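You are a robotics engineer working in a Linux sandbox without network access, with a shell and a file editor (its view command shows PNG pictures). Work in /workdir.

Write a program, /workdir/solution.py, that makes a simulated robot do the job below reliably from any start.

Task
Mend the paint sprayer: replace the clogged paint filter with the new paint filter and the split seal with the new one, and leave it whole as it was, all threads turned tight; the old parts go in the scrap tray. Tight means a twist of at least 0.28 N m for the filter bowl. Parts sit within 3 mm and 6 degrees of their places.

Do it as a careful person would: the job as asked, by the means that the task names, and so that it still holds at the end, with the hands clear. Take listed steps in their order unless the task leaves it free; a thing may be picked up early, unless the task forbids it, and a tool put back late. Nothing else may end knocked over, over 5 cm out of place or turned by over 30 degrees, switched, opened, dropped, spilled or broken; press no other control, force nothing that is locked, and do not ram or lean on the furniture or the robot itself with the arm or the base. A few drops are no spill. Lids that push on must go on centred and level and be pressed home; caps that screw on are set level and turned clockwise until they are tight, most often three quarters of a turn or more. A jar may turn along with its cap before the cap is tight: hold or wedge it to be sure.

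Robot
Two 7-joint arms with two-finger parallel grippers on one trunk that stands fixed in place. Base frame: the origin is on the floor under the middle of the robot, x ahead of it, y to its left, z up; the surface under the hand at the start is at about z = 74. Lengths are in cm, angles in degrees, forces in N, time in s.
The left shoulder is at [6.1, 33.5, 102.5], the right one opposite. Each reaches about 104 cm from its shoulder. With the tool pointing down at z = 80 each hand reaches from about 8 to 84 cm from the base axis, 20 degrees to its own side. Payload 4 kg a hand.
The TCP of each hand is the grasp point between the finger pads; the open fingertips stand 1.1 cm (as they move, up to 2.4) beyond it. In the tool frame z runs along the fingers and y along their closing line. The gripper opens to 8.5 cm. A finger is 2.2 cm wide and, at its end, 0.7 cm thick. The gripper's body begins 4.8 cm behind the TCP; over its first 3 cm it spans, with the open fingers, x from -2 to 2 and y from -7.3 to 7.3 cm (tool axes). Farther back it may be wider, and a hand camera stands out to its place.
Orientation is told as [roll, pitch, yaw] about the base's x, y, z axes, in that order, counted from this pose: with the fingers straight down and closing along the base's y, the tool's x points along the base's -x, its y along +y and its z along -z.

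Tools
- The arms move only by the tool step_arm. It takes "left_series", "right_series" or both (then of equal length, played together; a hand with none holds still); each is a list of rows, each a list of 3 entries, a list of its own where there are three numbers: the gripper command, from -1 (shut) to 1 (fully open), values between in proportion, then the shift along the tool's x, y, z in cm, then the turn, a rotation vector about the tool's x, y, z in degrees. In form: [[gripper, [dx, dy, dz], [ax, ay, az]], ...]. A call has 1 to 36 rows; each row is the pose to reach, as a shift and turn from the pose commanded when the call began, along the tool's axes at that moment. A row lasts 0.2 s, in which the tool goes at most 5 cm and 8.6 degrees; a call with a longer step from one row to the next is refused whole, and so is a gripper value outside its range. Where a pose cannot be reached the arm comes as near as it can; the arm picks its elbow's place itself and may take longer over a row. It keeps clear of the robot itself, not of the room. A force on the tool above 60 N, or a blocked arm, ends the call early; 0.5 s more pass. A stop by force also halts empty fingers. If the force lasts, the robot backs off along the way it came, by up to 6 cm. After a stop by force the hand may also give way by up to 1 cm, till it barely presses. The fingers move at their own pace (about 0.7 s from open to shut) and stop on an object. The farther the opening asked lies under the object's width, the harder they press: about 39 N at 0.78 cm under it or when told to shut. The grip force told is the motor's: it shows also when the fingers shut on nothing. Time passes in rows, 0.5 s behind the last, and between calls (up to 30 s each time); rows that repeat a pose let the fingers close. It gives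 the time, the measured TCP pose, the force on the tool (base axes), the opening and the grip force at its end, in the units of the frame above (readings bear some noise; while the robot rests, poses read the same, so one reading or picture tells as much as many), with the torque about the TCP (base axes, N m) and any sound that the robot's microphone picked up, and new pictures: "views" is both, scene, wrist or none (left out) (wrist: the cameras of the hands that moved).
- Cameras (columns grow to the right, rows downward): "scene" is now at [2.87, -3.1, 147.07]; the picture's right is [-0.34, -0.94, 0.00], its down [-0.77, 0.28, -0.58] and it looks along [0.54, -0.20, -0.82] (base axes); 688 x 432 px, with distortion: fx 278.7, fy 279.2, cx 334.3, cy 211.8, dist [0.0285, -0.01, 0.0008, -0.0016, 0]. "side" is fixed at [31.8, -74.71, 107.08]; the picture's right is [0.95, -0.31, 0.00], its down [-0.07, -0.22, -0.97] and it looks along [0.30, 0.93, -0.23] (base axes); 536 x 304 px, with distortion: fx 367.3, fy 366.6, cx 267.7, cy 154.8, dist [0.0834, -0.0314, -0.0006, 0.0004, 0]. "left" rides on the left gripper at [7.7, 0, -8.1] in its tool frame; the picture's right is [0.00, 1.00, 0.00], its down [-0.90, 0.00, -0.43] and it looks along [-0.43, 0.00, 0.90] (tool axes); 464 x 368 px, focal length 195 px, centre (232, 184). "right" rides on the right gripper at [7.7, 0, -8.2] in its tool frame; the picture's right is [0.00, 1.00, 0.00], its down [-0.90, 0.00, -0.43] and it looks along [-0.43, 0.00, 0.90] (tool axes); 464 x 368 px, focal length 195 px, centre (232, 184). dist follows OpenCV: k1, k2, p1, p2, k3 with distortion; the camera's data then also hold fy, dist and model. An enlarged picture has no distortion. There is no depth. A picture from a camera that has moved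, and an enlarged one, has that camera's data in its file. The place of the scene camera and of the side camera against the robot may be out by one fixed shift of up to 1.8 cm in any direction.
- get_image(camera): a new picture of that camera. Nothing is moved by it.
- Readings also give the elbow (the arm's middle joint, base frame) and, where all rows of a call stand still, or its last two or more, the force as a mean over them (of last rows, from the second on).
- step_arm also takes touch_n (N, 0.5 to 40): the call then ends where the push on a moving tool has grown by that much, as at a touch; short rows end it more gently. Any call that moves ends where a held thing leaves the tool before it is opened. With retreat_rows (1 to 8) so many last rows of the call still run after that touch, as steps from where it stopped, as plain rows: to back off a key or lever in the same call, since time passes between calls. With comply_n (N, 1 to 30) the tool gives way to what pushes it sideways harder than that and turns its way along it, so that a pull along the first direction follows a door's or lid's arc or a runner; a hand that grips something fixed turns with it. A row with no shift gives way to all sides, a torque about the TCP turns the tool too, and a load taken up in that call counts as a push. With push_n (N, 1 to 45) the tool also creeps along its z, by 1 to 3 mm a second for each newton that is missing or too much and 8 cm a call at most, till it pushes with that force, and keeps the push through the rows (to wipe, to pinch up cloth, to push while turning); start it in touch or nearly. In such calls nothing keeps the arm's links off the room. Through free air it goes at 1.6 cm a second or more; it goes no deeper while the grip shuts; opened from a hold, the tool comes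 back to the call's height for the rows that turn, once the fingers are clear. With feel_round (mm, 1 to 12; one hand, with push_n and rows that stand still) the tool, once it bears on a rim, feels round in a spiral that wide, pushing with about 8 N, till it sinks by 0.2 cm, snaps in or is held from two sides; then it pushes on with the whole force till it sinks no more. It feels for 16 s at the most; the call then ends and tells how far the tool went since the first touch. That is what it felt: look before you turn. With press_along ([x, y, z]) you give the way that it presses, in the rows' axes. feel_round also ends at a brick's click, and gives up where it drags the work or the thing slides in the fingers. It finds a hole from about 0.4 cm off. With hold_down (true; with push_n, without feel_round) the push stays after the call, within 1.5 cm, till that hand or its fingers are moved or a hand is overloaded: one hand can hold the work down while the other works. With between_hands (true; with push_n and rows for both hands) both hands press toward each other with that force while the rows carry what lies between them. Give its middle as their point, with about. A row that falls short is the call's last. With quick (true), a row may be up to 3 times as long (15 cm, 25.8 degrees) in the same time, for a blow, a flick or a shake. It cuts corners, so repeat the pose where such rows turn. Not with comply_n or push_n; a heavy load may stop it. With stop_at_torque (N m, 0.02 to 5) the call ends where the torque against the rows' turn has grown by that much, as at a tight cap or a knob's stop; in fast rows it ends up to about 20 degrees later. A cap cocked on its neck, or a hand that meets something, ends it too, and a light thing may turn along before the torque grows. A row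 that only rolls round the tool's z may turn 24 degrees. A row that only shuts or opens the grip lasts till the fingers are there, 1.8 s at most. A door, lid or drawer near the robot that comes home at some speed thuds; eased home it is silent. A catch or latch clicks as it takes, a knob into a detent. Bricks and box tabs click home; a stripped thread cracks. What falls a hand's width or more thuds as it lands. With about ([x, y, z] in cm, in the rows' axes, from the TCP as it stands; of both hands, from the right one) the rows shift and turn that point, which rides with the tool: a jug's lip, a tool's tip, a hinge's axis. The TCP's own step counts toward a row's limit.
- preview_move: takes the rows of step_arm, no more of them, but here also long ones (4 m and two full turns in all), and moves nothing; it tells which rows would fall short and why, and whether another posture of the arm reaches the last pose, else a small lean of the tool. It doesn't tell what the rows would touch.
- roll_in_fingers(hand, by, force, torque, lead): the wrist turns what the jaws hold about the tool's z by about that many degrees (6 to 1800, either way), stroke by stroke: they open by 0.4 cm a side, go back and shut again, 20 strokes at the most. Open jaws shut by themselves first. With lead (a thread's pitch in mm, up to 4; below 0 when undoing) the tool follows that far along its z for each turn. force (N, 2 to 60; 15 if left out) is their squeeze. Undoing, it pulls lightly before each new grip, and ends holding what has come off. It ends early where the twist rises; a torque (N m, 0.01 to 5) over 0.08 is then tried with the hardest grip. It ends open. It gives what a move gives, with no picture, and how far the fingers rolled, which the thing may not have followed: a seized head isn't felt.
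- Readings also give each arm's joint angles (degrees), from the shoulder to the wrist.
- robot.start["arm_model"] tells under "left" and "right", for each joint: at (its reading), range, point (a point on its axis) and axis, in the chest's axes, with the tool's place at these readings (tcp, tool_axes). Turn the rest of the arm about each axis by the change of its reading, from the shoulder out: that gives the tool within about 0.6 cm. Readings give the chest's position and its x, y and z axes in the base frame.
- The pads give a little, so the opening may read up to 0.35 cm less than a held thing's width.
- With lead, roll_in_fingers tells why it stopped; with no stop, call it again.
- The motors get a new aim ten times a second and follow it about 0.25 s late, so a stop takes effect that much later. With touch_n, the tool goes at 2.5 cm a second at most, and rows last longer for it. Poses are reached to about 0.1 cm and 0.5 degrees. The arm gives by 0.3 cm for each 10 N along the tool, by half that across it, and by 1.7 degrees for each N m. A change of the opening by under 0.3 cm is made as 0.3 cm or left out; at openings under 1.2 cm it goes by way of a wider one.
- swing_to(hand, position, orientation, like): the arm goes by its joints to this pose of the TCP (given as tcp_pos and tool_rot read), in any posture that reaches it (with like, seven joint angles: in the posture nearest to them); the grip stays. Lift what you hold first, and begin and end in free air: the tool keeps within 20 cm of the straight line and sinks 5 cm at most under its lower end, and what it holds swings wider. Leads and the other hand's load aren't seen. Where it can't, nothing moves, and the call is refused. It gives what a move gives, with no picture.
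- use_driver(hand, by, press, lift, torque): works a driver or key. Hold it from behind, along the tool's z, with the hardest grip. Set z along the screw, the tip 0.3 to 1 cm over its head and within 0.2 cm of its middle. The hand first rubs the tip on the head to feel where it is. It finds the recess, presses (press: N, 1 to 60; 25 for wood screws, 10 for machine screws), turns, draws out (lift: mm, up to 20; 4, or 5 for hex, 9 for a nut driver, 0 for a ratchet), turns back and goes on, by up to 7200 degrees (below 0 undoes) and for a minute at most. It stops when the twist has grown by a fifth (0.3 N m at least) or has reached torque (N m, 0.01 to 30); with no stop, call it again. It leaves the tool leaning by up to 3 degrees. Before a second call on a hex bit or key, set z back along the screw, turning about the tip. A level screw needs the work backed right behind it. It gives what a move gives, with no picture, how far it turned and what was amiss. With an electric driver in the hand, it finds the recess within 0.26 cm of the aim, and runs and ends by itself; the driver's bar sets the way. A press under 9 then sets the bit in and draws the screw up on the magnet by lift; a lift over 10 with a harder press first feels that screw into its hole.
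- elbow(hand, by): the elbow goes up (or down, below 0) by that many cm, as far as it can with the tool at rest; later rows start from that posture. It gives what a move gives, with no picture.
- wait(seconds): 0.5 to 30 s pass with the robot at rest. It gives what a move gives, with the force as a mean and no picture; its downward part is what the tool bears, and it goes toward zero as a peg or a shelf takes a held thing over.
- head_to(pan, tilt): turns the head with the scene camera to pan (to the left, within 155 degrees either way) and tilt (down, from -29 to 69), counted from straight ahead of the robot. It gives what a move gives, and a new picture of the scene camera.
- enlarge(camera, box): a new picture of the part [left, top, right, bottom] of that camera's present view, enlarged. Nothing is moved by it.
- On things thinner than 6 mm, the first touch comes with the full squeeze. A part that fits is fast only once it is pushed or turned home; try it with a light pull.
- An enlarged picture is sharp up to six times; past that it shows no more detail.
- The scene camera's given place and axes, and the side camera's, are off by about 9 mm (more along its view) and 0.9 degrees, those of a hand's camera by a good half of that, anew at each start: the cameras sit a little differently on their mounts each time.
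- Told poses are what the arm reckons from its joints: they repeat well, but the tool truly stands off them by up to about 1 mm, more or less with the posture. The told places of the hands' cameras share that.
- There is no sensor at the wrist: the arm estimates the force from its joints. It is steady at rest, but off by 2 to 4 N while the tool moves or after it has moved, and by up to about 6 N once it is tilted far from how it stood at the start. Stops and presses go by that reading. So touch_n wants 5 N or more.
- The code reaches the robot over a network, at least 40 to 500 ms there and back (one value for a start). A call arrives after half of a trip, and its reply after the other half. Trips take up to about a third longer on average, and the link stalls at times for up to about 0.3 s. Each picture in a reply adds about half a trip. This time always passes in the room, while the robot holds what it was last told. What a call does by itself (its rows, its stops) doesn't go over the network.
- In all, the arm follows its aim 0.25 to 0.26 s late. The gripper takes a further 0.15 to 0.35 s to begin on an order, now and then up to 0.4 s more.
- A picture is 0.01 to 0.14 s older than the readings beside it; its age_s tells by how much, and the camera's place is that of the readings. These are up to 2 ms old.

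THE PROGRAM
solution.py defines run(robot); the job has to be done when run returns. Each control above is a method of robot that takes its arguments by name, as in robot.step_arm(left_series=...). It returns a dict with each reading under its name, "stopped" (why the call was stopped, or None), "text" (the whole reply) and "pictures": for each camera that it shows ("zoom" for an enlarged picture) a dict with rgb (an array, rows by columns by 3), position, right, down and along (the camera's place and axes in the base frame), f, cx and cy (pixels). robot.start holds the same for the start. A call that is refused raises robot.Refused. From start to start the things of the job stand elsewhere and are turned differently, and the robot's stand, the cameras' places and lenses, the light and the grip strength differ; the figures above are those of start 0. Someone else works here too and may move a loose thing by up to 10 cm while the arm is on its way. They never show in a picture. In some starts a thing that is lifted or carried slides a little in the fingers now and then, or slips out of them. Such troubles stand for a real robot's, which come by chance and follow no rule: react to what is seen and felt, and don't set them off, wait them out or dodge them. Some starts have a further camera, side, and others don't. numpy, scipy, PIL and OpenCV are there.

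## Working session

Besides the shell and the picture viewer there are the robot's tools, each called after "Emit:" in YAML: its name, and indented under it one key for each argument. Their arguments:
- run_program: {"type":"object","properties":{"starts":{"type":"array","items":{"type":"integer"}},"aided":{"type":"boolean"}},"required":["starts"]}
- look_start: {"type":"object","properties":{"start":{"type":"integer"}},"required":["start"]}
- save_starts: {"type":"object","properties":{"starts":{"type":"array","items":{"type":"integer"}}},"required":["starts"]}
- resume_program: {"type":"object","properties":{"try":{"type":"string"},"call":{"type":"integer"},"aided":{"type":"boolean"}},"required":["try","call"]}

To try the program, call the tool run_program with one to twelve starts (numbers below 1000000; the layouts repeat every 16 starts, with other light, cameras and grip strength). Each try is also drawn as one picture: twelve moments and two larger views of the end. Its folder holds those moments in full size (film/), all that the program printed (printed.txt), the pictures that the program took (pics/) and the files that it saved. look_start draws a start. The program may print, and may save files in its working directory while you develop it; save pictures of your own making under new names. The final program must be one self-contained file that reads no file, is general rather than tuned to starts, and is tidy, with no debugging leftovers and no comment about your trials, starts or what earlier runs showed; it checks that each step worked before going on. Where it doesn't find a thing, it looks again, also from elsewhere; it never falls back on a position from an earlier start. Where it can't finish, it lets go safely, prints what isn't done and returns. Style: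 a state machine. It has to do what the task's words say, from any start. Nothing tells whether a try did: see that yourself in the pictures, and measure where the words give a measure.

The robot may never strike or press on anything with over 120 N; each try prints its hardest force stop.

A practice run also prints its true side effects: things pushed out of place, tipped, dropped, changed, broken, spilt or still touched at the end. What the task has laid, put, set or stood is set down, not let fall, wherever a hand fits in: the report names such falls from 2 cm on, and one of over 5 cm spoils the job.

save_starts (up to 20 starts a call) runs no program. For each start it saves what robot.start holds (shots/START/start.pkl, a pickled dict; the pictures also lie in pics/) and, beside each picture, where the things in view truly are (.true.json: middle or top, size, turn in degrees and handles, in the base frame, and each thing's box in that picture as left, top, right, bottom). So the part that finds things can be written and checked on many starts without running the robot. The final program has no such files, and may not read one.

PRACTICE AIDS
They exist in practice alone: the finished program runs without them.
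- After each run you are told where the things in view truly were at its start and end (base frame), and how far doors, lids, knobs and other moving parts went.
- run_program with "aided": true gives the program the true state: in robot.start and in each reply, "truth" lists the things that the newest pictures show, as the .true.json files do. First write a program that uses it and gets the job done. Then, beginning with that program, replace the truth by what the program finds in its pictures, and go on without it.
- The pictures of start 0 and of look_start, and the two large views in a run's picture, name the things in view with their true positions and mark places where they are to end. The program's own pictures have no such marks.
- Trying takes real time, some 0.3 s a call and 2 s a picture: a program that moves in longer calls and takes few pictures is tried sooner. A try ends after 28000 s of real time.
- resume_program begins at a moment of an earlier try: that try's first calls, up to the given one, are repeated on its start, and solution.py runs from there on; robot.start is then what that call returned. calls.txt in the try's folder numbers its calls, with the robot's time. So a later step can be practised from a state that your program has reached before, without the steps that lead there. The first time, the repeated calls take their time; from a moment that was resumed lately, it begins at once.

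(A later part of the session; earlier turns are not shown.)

View /tmp/m.png

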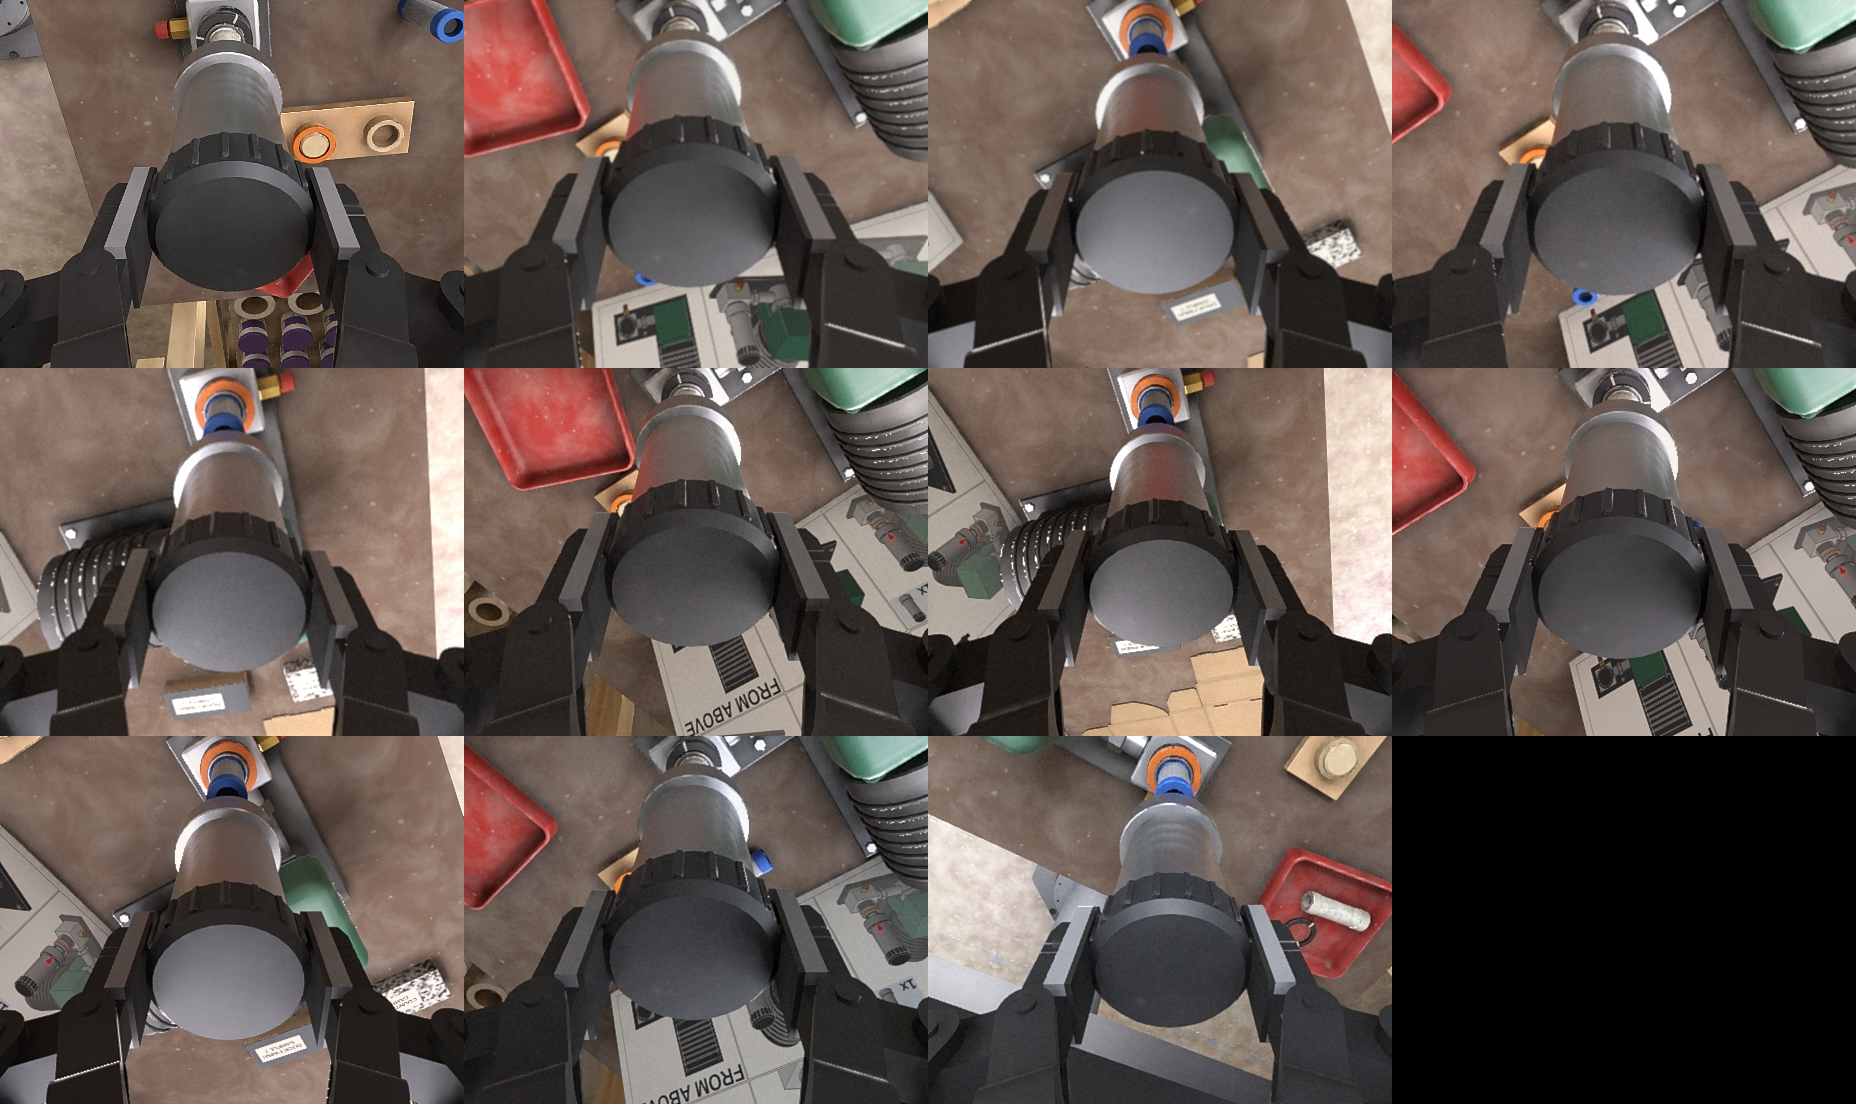

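```bash
cd /workdir && wc -l src/*.py dev_*.py devlib.py && cat src/00_header.py src/10_geometry.py src/20_vision.py
```

```text
   83 src/00_header.py
  151 src/10_geometry.py
  252 src/20_vision.py
  214 src/30_arm.py
  249 src/40_bench.py
   67 src/50_find.py
  200 src/52_find2.py
  197 src/60_work.py
  277 src/70_job.py
   58 dev_job.py
   34 dev_log.py
   10 dev_util.py
   51 devlib.py
 1843 total
"""Mends the paint sprayer: a new filter and a new seal go under the filter bowl.

The job is a state machine (class Job). Things are found by their colour and measured by
fitting their outlines to the pictures of the hand cameras, whose mounts are calibrated first.
Grips and routes are chosen against a model of the bench. Lengths are in cm, angles in degrees.
"""
import functools
import itertools

import cv2
import numpy as np
from scipy.optimize import least_squares
from scipy.spatial.transform import Rotation

UP = np.array([0.0, 0.0, 1.0])
FINGERS_DOWN = np.diag([-1.0, 1.0, -1.0])
BENCH_Z = 74.0
TALLEST = 17.5                  # over the bench, nothing of the job stands higher
UNKNOWN_HEIGHT = 28.0           # beside the job's things, others may stand this high
MOUNT_SPREAD = np.array([0.5, 0.5, 0.8, 0.6, 0.6, 0.6])

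# The sprayer, from the foot of its neck: x toward the motor's end, y toward the gearbox.
SPRAYER_BOXES = {
    "plate": ((-4.0, -3.7, 0.0), (4.0, 18.7, 0.8)),
    "motor plate": ((4.0, 7.4, 0.0), (19.2, 18.7, 0.8)),
    "manifold": ((-2.6, -2.6, 0.8), (2.6, 2.6, 4.6)),
    "outlet": ((-6.0, -0.9, 1.7), (-2.6, 0.9, 3.5)),
    "pipe": ((-1.3, 2.6, 0.8), (1.3, 10.5, 4.0)),
    "pump": ((-2.4, 10.5, 0.8), (2.4, 15.5, 7.0)),
    "gearbox": ((-3.0, 8.5, 6.7), (6.2, 18.0, 12.3)),
    "pedestal": ((3.0, 8.6, 0.8), (6.3, 17.5, 7.0)),
    "motor": ((6.2, 8.4, 0.8), (17.9, 17.7, 12.4)),
}
GEARBOX_ROUNDING = 1.3
NECK_STEPS = ((2.1, 4.6, 6.2), (1.8, 6.2, 6.8), (1.45, 6.8, 7.7))     # radius, foot, top
NECK_TOP_RIMS = ((1.44, 7.66), (1.31, 7.68), (1.23, 7.54))            # radius, height
NECK_SIDE_RIMS = ((2.03, 6.17), (1.79, 6.76), (1.45, 6.8))
NECK_SEAT = 6.8                 # the seal and the filter stand at this height
NECK_TOP = 7.7
BOWL_HOME = 5.2                 # the height of the tight bowl's lower edge
THREAD_LENGTH = 0.8
THREAD_PITCH_MM = 2
THREAD_DEGREES = 1440
TIGHT_TORQUE = 0.5              # N m

# The block on whose peg the new seal waits, from the peg's foot: x toward its empty socket.
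BLOCK_BOX = ((-3.0, -3.0, 0.0), (10.0, 3.0, 1.2))
PEG_RADIUS, PEG_SHOULDER = 1.75, 2.4
SOCKET_AT, SOCKET_RADIUS, SOCKET_TOP = 6.75, 1.7, 2.5

TRAY_HALF, TRAY_WALL, TRAY_HEIGHT, TRAY_FLOOR = 6.5, 0.5, 3.0, 0.4

FILTER_RADIUS, FILTER_LENGTH, FILTER_CAP, FILTER_BEVEL = 1.18, 7.2, 1.1, 0.1
MESH_RADIUS, FILTER_BORE = 1.1, 0.67
SEAL_RADIUS, SEAL_THICKNESS, SEAL_OUTLINE = 2.06, 0.48, 0.4
BOWL_LENGTH, CAP_RADIUS, CAP_FACE, CAP_HEIGHT = 10.8, 2.49, 2.2, 1.8
BARREL_RADIUS, COLLAR_RADIUS, COLLAR_HEIGHT = 2.25, 2.7, 2.2

FULL_OPENING = 8.5
PAD_HALF_WIDTH = 1.1
FINGER_ROOM = 1.6               # the fingers open this much wider than a part
HOVER = 4.5                     # from this far above its place a part is looked at
BOWL_RISE = 9.5                 # lifted by this much, the bowl is clear of the filter
FIT_NUDGES = ((0, 0), (0, 0), (1, 0), (-1, 0), (0, 1), (0, -1))

# The ways to grip each kind of part: (cost, slant, distance from the fingertips).
BOWL_GRIPS = [(0, 0, 1.4)]
SEAL_GRIPS = [(0, 0, 0.6), (0.6, 12, 0.55), (1, -12, 0.55), (2, 22, 0.5), (2.5, -22, 0.5)]
NEW_FILTER_GRIPS = [(0, 0, 1.2), (0.3, 12, 1.2), (0.8, -15, 1.2), (2, -30, 1.2), (4, -45, 1.0), (5, -45, 0.35)]
OLD_FILTER_GRIPS = [(0, 45, 0.35), (0.5, -45, 0.35), (0, 0, 1.2), (0.5, 20, 1.2), (0.5, -20, 1.2), (1, 0, 0.9)]

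HUES = {                        # from, to (degrees), least saturation, least brightness
    "red": (335, 370, 0.33, 35),
    "green": (105, 180, 0.13, 25),
    "blue": (203, 245, 0.40, 30),
}
LEAST_STEP = {"orange": 0.015, "red": 0.015, "green": 0.008, "blue": 0.015, "colour": 0.04}


class Setback(Exception):
    """A step did not work out; it may be tried again."""


# ---------------------------------------------------------------- geometry

def unit(v):
    v = np.asarray(v, float)
    return v / np.maximum(np.linalg.norm(v, axis=-1, keepdims=True), 1e-12)


def turn(vector_deg):
    return Rotation.from_rotvec(np.asarray(vector_deg, float), degrees=True).as_matrix()


def turn_of(matrix):
    return Rotation.from_matrix(matrix).as_rotvec(degrees=True)


def angle_between(a, b):
    return float(np.degrees(np.arccos(np.clip(np.dot(unit(a), unit(b)), -1, 1))))


def least_turn(a, b):
    """The smallest rotation that takes direction a to direction b."""
    return turn(unit(np.cross(a, b)) * angle_between(a, b))


def frame_about(axis):
    """A rotation whose z is the given axis."""
    axis = unit(axis)
    if axis[2] < -0.99:
        return least_turn(-UP, axis) @ FINGERS_DOWN
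    return least_turn(UP, axis)


def flat_distance(a, b):
    return float(np.hypot(a[0] - b[0], a[1] - b[1]))


def at_height(point, z):
    return np.array([point[0], point[1], z], float)


class Pose:
    """A place and an orientation."""

    def __init__(self, p, R):
        self.p, self.R = np.array(p, float), np.array(R, float)

    def to_world(self, points):
        return np.asarray(points, float) @ self.R.T + self.p

    def to_local(self, points):
        return (np.asarray(points, float) - self.p) @ self.R

    def shifted(self, by):
        return Pose(self.p + by, self.R)

    def toward(self, other, share):
        return Pose(self.p + share * (other.p - self.p),
                    self.R @ turn(share * turn_of(self.R.T @ other.R)))

    def carrying(self, other):
        """The pose that other, given in this frame, has outside it."""
        return Pose(self.to_world(other.p), self.R @ other.R)

    def inverse(self):
        return Pose(-self.p @ self.R, self.R.T)


def level_pose(place, heading):
    return Pose(place, turn(UP * heading))


def heading_of(direction):
    return float(np.degrees(np.arctan2(direction[1], direction[0])))


def wrapped(angle):
    return (angle + 180.0) % 360.0 - 180.0


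class Box:
    def __init__(self, name, pose, low, high):
        low, high = np.array(low, float), np.array(high, float)
        self.name, self.half = name, (high - low) / 2
        self.pose = Pose(pose.to_world((low + high) / 2), pose.R)

    def distance(self, points):
        over = np.abs(self.pose.to_local(points)) - self.half
        return np.linalg.norm(np.maximum(over, 0), axis=-1) + np.minimum(over.max(-1), 0)

    def top(self):
        return self.pose.p[2] + np.abs(self.pose.R[2]) @ self.half

    def surface(self, spacing):
        ticks = [np.linspace(-h, h, int(np.ceil(2 * h / spacing)) + 1) for h in self.half]
        grid = np.array(list(itertools.product(*ticks)))
        return self.pose.to_world(grid[np.isclose(np.abs(grid), self.half).any(1)])


class Cylinder:
    def __init__(self, name, centre, axis, radius, length):
        self.name, self.centre, self.axis = name, np.array(centre, float), unit(axis)
        self.radius, self.length = radius, length

    def distance(self, points):
        offset = points - self.centre
        along = offset @ self.axis
        wide = np.sqrt(np.maximum(np.sum(offset * offset, -1) - along ** 2, 0)) - self.radius
        long = np.abs(along) - self.length / 2
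        return np.hypot(np.maximum(wide, 0), np.maximum(long, 0)) + np.minimum(np.maximum(wide, long), 0)

    def top(self):
        rise = min(abs(self.axis[2]), 1.0)
        return self.centre[2] + rise * self.length / 2 + np.sqrt(1 - rise ** 2) * self.radius

    def end(self, sign):
        return self.centre + sign * self.axis * self.length / 2

    def carried(self, pose):
        """The cylinder, given in the pose's frame, as it stands outside it."""
        return Cylinder(self.name, pose.to_world(self.centre), pose.R @ self.axis, self.radius, self.length)

    def surface(self, spacing):
        levels = np.linspace(-0.5, 0.5, int(np.ceil(self.length / spacing)) + 1) * self.length
        count = max(8, int(2 * np.pi * self.radius / spacing))
        return np.concatenate([rim(self.centre + h * self.axis, self.axis, self.radius, count)[0] for h in levels])


def rim(centre, axis, radius, count=72):
    """Points of a circle, and their outward directions."""
    angles = np.linspace(0, 2 * np.pi, count, endpoint=False)
    out = np.column_stack([np.cos(angles), np.sin(angles), np.zeros(count)]) @ frame_about(axis).T
    return centre + radius * out, out


def in_sight(eye, points, solids, spare=0.35):
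    """Which points the eye sees past the solids; the last bit of each ray is spared."""
    rays = points - eye
    lengths = np.linalg.norm(rays, axis=-1, keepdims=True)
    gone = np.full_like(lengths, 2.6)
    clear = np.ones(lengths.shape, bool)
    for _ in range(70 if solids else 0):
        live = (clear & (gone < lengths - spare))[..., 0]
        if not live.any():
            break
        here = eye + rays[live] / lengths[live] * gone[live]
        room = np.min([solid.distance(here) for solid in solids], axis=0)[:, None]
        clear[live] = room > 0
        gone[live] += np.maximum(room, 0.2)
    return clear[..., 0]


# ---------------------------------------------------------------- pictures

class View:
    """A picture and its camera; mount is the camera's measured offset from its told pose."""

    def __init__(self, picture, mount=None):
        self.rgb = picture["rgb"]
        self.blockers = []
        self.told = Pose(picture["position"], Rotation.from_matrix(
            np.column_stack([picture["right"], picture["down"], picture["along"]])).as_matrix())
        self.focal = np.array([picture["f"], picture.get("fy", picture["f"])], float)
        self.centre = np.array([picture["cx"], picture["cy"]], float) - 0.5
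        self.dist = picture.get("dist")
        self.layers = {}
        self.remount(np.zeros(6) if mount is None else mount)

    def remount(self, mount):
        self.pose = Pose(self.told.to_world(mount[:3]), self.told.R @ turn(mount[3:]))

    def project(self, points):
        local = self.pose.to_local(points)
        xy = local[..., :2] / np.maximum(local[..., 2:], 0.5)
        if self.dist is not None:
            k1, k2, p1, p2, k3 = self.dist
            x, y = xy[..., 0], xy[..., 1]
            r2 = np.minimum(x * x + y * y, 3.0)
            gain = 1 + r2 * (k1 + r2 * (k2 + r2 * k3))
            xy = np.stack([x * gain + 2 * p1 * x * y + p2 * (r2 + 2 * x * x),
                           y * gain + 2 * p2 * x * y + p1 * (r2 + 2 * y * y)], -1)
        return xy * self.focal + self.centre

    def ray(self, pixels):
        xy = (np.asarray(pixels, float) - self.centre) / self.focal
        if self.dist is not None:
            xy = cv2.undistortPoints(xy.reshape(-1, 1, 2), np.eye(3),
                                     np.asarray(self.dist, float)).reshape(xy.shape)
        return unit(np.concatenate([xy, np.ones_like(xy[..., :1])], -1)) @ self.pose.R.T

    def on_level(self, pixels, z):
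        ray = self.ray(pixels)
        return self.pose.p + ray * (z - self.pose.p[2]) / np.minimum(ray[..., 2:], -0.02)

    def inside(self, pixels, border=1.0):
        height, width = self.rgb.shape[:2]
        return ((pixels >= border) & (pixels <= np.array([width, height]) - 1 - border)).all(-1)

    def scale_at(self, point):
        """Pixels to a centimetre."""
        return self.focal[0] / max(self.pose.to_local(point)[2], 1.0)

    def sees(self, points):
        return self.inside(self.project(points)) & in_sight(self.pose.p, points, self.blockers)

    def patches(self, hue):
        return blobs(self.hue_mask(hue))

    def hue_mask(self, name):
        low, high, saturation, brightness = HUES[name]
        if "hsv" not in self.layers:
            self.layers["hsv"] = cv2.cvtColor(cv2.GaussianBlur(self.rgb.astype(np.float32), (0, 0), 1.0),
                                              cv2.COLOR_RGB2HSV)
        h, s, v = cv2.split(self.layers["hsv"])
        return ((h - low) % 360 <= high - low) & (s >= saturation) & (v >= brightness)

    def layer(self, name):
        """How much each pixel has of a hue, or its logarithmic colour."""
        if name not in self.layers:
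            rgb = cv2.GaussianBlur(self.rgb.astype(np.float32), (0, 0), 0.8)
            r, g, b = cv2.split(rgb)
            total = r + g + b + 30
            self.layers[name] = {
                "orange": lambda: (r - b) / total,
                "red": lambda: (r - np.maximum(g, b)) / total,
                "green": lambda: (g - r) / total,
                "blue": lambda: (b - r) / total,
                "colour": lambda: np.log(rgb + 20),
            }[name]()
        return self.layers[name]


def sample(image, pixels):
    pixels = np.asarray(pixels, np.float32)
    flat = pixels.reshape(len(pixels), -1, 2)
    values = cv2.remap(image, flat[..., 0], flat[..., 1], cv2.INTER_LINEAR, borderMode=cv2.BORDER_REPLICATE)
    return values.reshape(pixels.shape[:-1] + image.shape[2:])


def circle_edge(centre, axis, radius, count=72):
    """An edge is (points, tangents, directions out of the thing, which points show)."""
    points, out = rim(centre, axis, radius, count)
    return points, np.cross(axis, out), out, np.ones(count, bool)


def cylinder_edge(eye, centre, axis, radius, length, count=72, side_count=6):
    """The outline of a cylinder as the eye sees it."""
    parts = []
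    for end in (1, -1):
        points, tangents, out, _ = circle_edge(centre + end * axis * length / 2, axis, radius, count)
        sight = unit(eye - points)
        face, wall = end * sight @ axis, np.sum(sight * out, 1)
        parts.append((points, tangents, out + end * axis, (face * wall < 0) & (np.abs(wall) > 0.03)))
    across = (eye - centre) - axis * np.dot(eye - centre, axis)
    near = min(radius / max(np.linalg.norm(across), 1e-6), 1.0)
    steps = np.linspace(-0.4, 0.4, side_count)[:, None] * length * axis
    for side in (1, -1):
        out = near * unit(across) + side * np.sqrt(1 - near ** 2) * np.cross(axis, unit(across))
        parts.append((centre + radius * out + steps, np.tile(axis, (side_count, 1)),
                      np.tile(out, (side_count, 1)), np.full(side_count, near < 0.8)))
    return join_edges(parts)


def box_edge(eye, box, rounding=0.1):
    """The outline of a box with rounded edges as the eye sees it."""
    eye, core, parts = box.pose.to_local(eye), box.half - rounding, []
    for k, pair in itertools.product(range(3), itertools.product((1, -1), repeat=2)):
        along, signs = np.eye(3)[k], np.insert(pair, k, 0)
        across = eye * (1 - along) - core * signs
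        near = min(rounding / np.linalg.norm(across), 1.0)
        aside = np.cross(along, unit(across))
        out = near * unit(across) + np.sqrt(1 - near ** 2) * aside * np.sign(aside @ signs)
        count = int(3 * core[k])
        points = core * signs + rounding * out + np.linspace(-0.8, 0.8, count)[:, None] * core[k] * along
        parts.append((box.pose.to_world(points), np.tile(box.pose.R[:, k], (count, 1)),
                      np.tile(box.pose.R @ out, (count, 1)), np.full(count, (out * signs).min() > -0.02)))
    return join_edges(parts)


def join_edges(parts):
    return tuple(np.concatenate(column) for column in zip(*parts))


def edge_in_view(view, edge):
    """Pixels of an edge, their outward normals, and which of them can be seen."""
    points, tangents, out, shown = edge
    pixels = view.project(points)
    along = unit(view.project(points + 0.01 * tangents) - pixels)
    normals = np.column_stack([along[:, 1], -along[:, 0]])
    flip = np.sum(normals * (view.project(points + 0.01 * out) - pixels), 1) < 0
    normals[flip] *= -1
    return pixels, normals, shown & view.inside(pixels, 3)


def nearest_steps(view, layer, pixels, normals, reach):
    """Along each normal, the offset to the best step in the layer, and that step's height.

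    In a hue layer only steps that fall outward count."""
    reach = int(np.ceil(reach)) + 2
    offsets = np.arange(-reach - 1, reach + 2)
    along = np.column_stack([-normals[:, 1], normals[:, 0]])
    line = pixels[:, None] + offsets[None, :, None] * normals[:, None]
    profile = sum(sample(view.layer(layer), line + k * along[:, None]) for k in (-2, -1, 0, 1, 2)) / 5
    slope = profile[:, :-2] - profile[:, 2:]
    slope = np.linalg.norm(slope, axis=2) / np.sqrt(3) if slope.ndim == 3 else np.maximum(slope, 0)
    offsets = offsets[1:-1]
    peak = (slope[:, 1:-1] >= slope[:, :-2]) & (slope[:, 1:-1] > slope[:, 2:])
    merit = np.sqrt(slope[:, 1:-1]) * peak * np.exp(-0.7 * (offsets[1:-1] / reach) ** 2)
    rows, best = np.arange(len(pixels)), merit.argmax(1) + 1
    before, top, after = slope[rows, best - 1], slope[rows, best], slope[rows, best + 1]
    fine = 0.5 * (before - after) / np.minimum(before - 2 * top + after, -1e-9)
    return offsets[best] + np.clip(fine, -1, 1), top * (merit.max(1) > 0)


def trace_edge(view, layer, edge, reach_cm):
    """The picture's steps near an edge: (indices, pixels, normals, number of points in sight)."""
    pixels, normals, shown = edge_in_view(view, edge)
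    index = np.flatnonzero(shown)
    index = index[view.sees(edge[0][index])]
    if len(index) == 0:
        return index, pixels[index], normals[index], 0
    reach = max(reach_cm * view.scale_at(edge[0].mean(0)), 1.5)
    offset, height = nearest_steps(view, layer, pixels[index], normals[index], reach)
    keep = height > max(LEAST_STEP[layer], 0.2 * np.percentile(height, 75))
    found = pixels[index] + offset[:, None] * normals[index]
    return index[keep], found[keep], normals[index][keep], len(index)


def fit_edges(views, layer, model, guess, spread, reaches=(0.4, 0.2, 0.1, 0.05)):
    """Moves the numbers of model(numbers, view) -> edge till it lies on the pictures' steps.

    spread is how far each number may stray from its guess. Gives the numbers, and for each
    view the share of the edge that the picture bears out."""
    guess, spread = np.asarray(guess, float), np.asarray(spread, float)
    numbers = guess.copy()

    def misses(x, traces):
        edges = [model(x, view) for view in views]
        return [np.sum((view.project(edge[0][index]) - found) * normals, 1)
                for view, edge, (index, found, normals, _) in zip(views, edges, traces)]

    for reach in reaches:
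        traces = [trace_edge(view, layer, model(numbers, view), reach) for view in views]
        slack = [max(0.7, 0.25 * reach * view.scale_at(model(numbers, view)[0].mean(0))) for view in views]
        for _ in range(4):
            miss = misses(numbers, traces)
            weight = np.concatenate([1 / (1 + (m / s) ** 2) / s ** 2 for m, s in zip(miss, slack)]) / 4
            miss = np.concatenate(miss)
            slopes = np.column_stack([(np.concatenate(misses(numbers + step, traces)) - miss) / 1e-4
                                      for step in 1e-4 * np.eye(len(numbers))])
            numbers = numbers - np.linalg.solve(
                slopes.T @ (slopes * weight[:, None]) + np.diag(spread ** -2),
                slopes.T @ (miss * weight) + (numbers - guess) / spread ** 2)
    shares = [np.sum(np.abs(m) < 2.2 * s) / max(trace[3], 20)
              for m, s, trace in zip(misses(numbers, traces), slack, traces)]
    return numbers, np.array(shares)


def match_edge(view, edge, shifts, blur_cm):
    """How well the picture's steps follow the edge when it is moved by each of the shifts."""
    points, tangents, out, shown = edge
    _, normals, _ = edge_in_view(view, (points + shifts.mean(0), tangents, out, shown))
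    points, normals = points[shown], normals[shown]
    blur = max(blur_cm * view.scale_at(points[0] + shifts.mean(0)), 0.5)
    smooth = cv2.GaussianBlur(view.layer("colour"), (0, 0), blur)
    slopes = [cv2.Sobel(smooth, cv2.CV_32F, dx, 1 - dx) * (blur + 1) / 8 for dx in (1, 0)]
    scores = []
    for chunk in np.array_split(shifts, len(shifts) // 2000 + 1):
        pixels = view.project(chunk[:, None] + points)
        gx, gy = (sample(slope, pixels) for slope in slopes)
        nx, ny = normals[:, :1], normals[:, 1:]
        across, along = np.linalg.norm(gx * nx + gy * ny, axis=2), np.linalg.norm(gx * ny - gy * nx, axis=2)
        step = np.maximum(across - along, 0) * view.inside(pixels)
        scores.append(np.mean(step / (step + 0.1), axis=1))
    return np.concatenate(scores)


def level_grid(half, step):
    ticks = np.arange(-half, half + step / 2, step)
    return np.array([(x, y, 0.0) for x in ticks for y in ticks])


def blobs(mask, least=6):
    """The pixels of each patch of the mask, the largest first."""
    count, labels, stats, _ = cv2.connectedComponentsWithStats(mask.astype(np.uint8))
    order = sorted(range(1, count), key=lambda i: -stats[i, cv2.CC_STAT_AREA])[:25]
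    return [np.argwhere(labels == i)[:, ::-1].astype(float) for i in order if stats[i, cv2.CC_STAT_AREA] >= least]


def footprint(view, pixels, z):
    """The rectangle that pixels cover on a level: middle, long side, short side, heading of the long side."""
    hull = cv2.convexHull(pixels.astype(np.float32))[:, 0]
    (x, y), (a, b), heading = cv2.minAreaRect(view.on_level(hull, z)[:, :2].astype(np.float32))
    return np.array([x, y, z]), max(a, b), min(a, b), heading + (90 if b > a else 0)


def painted(view, points):
    """The mask of the convex outline of some points."""
    mask = np.zeros(view.rgb.shape[:2], np.uint8)
    corners = np.clip(view.project(points), -4000, 4000)
    cv2.fillConvexPoly(mask, cv2.convexHull(np.round(corners * 8).astype(np.int32)), 1, shift=3)
    return mask > 0
```

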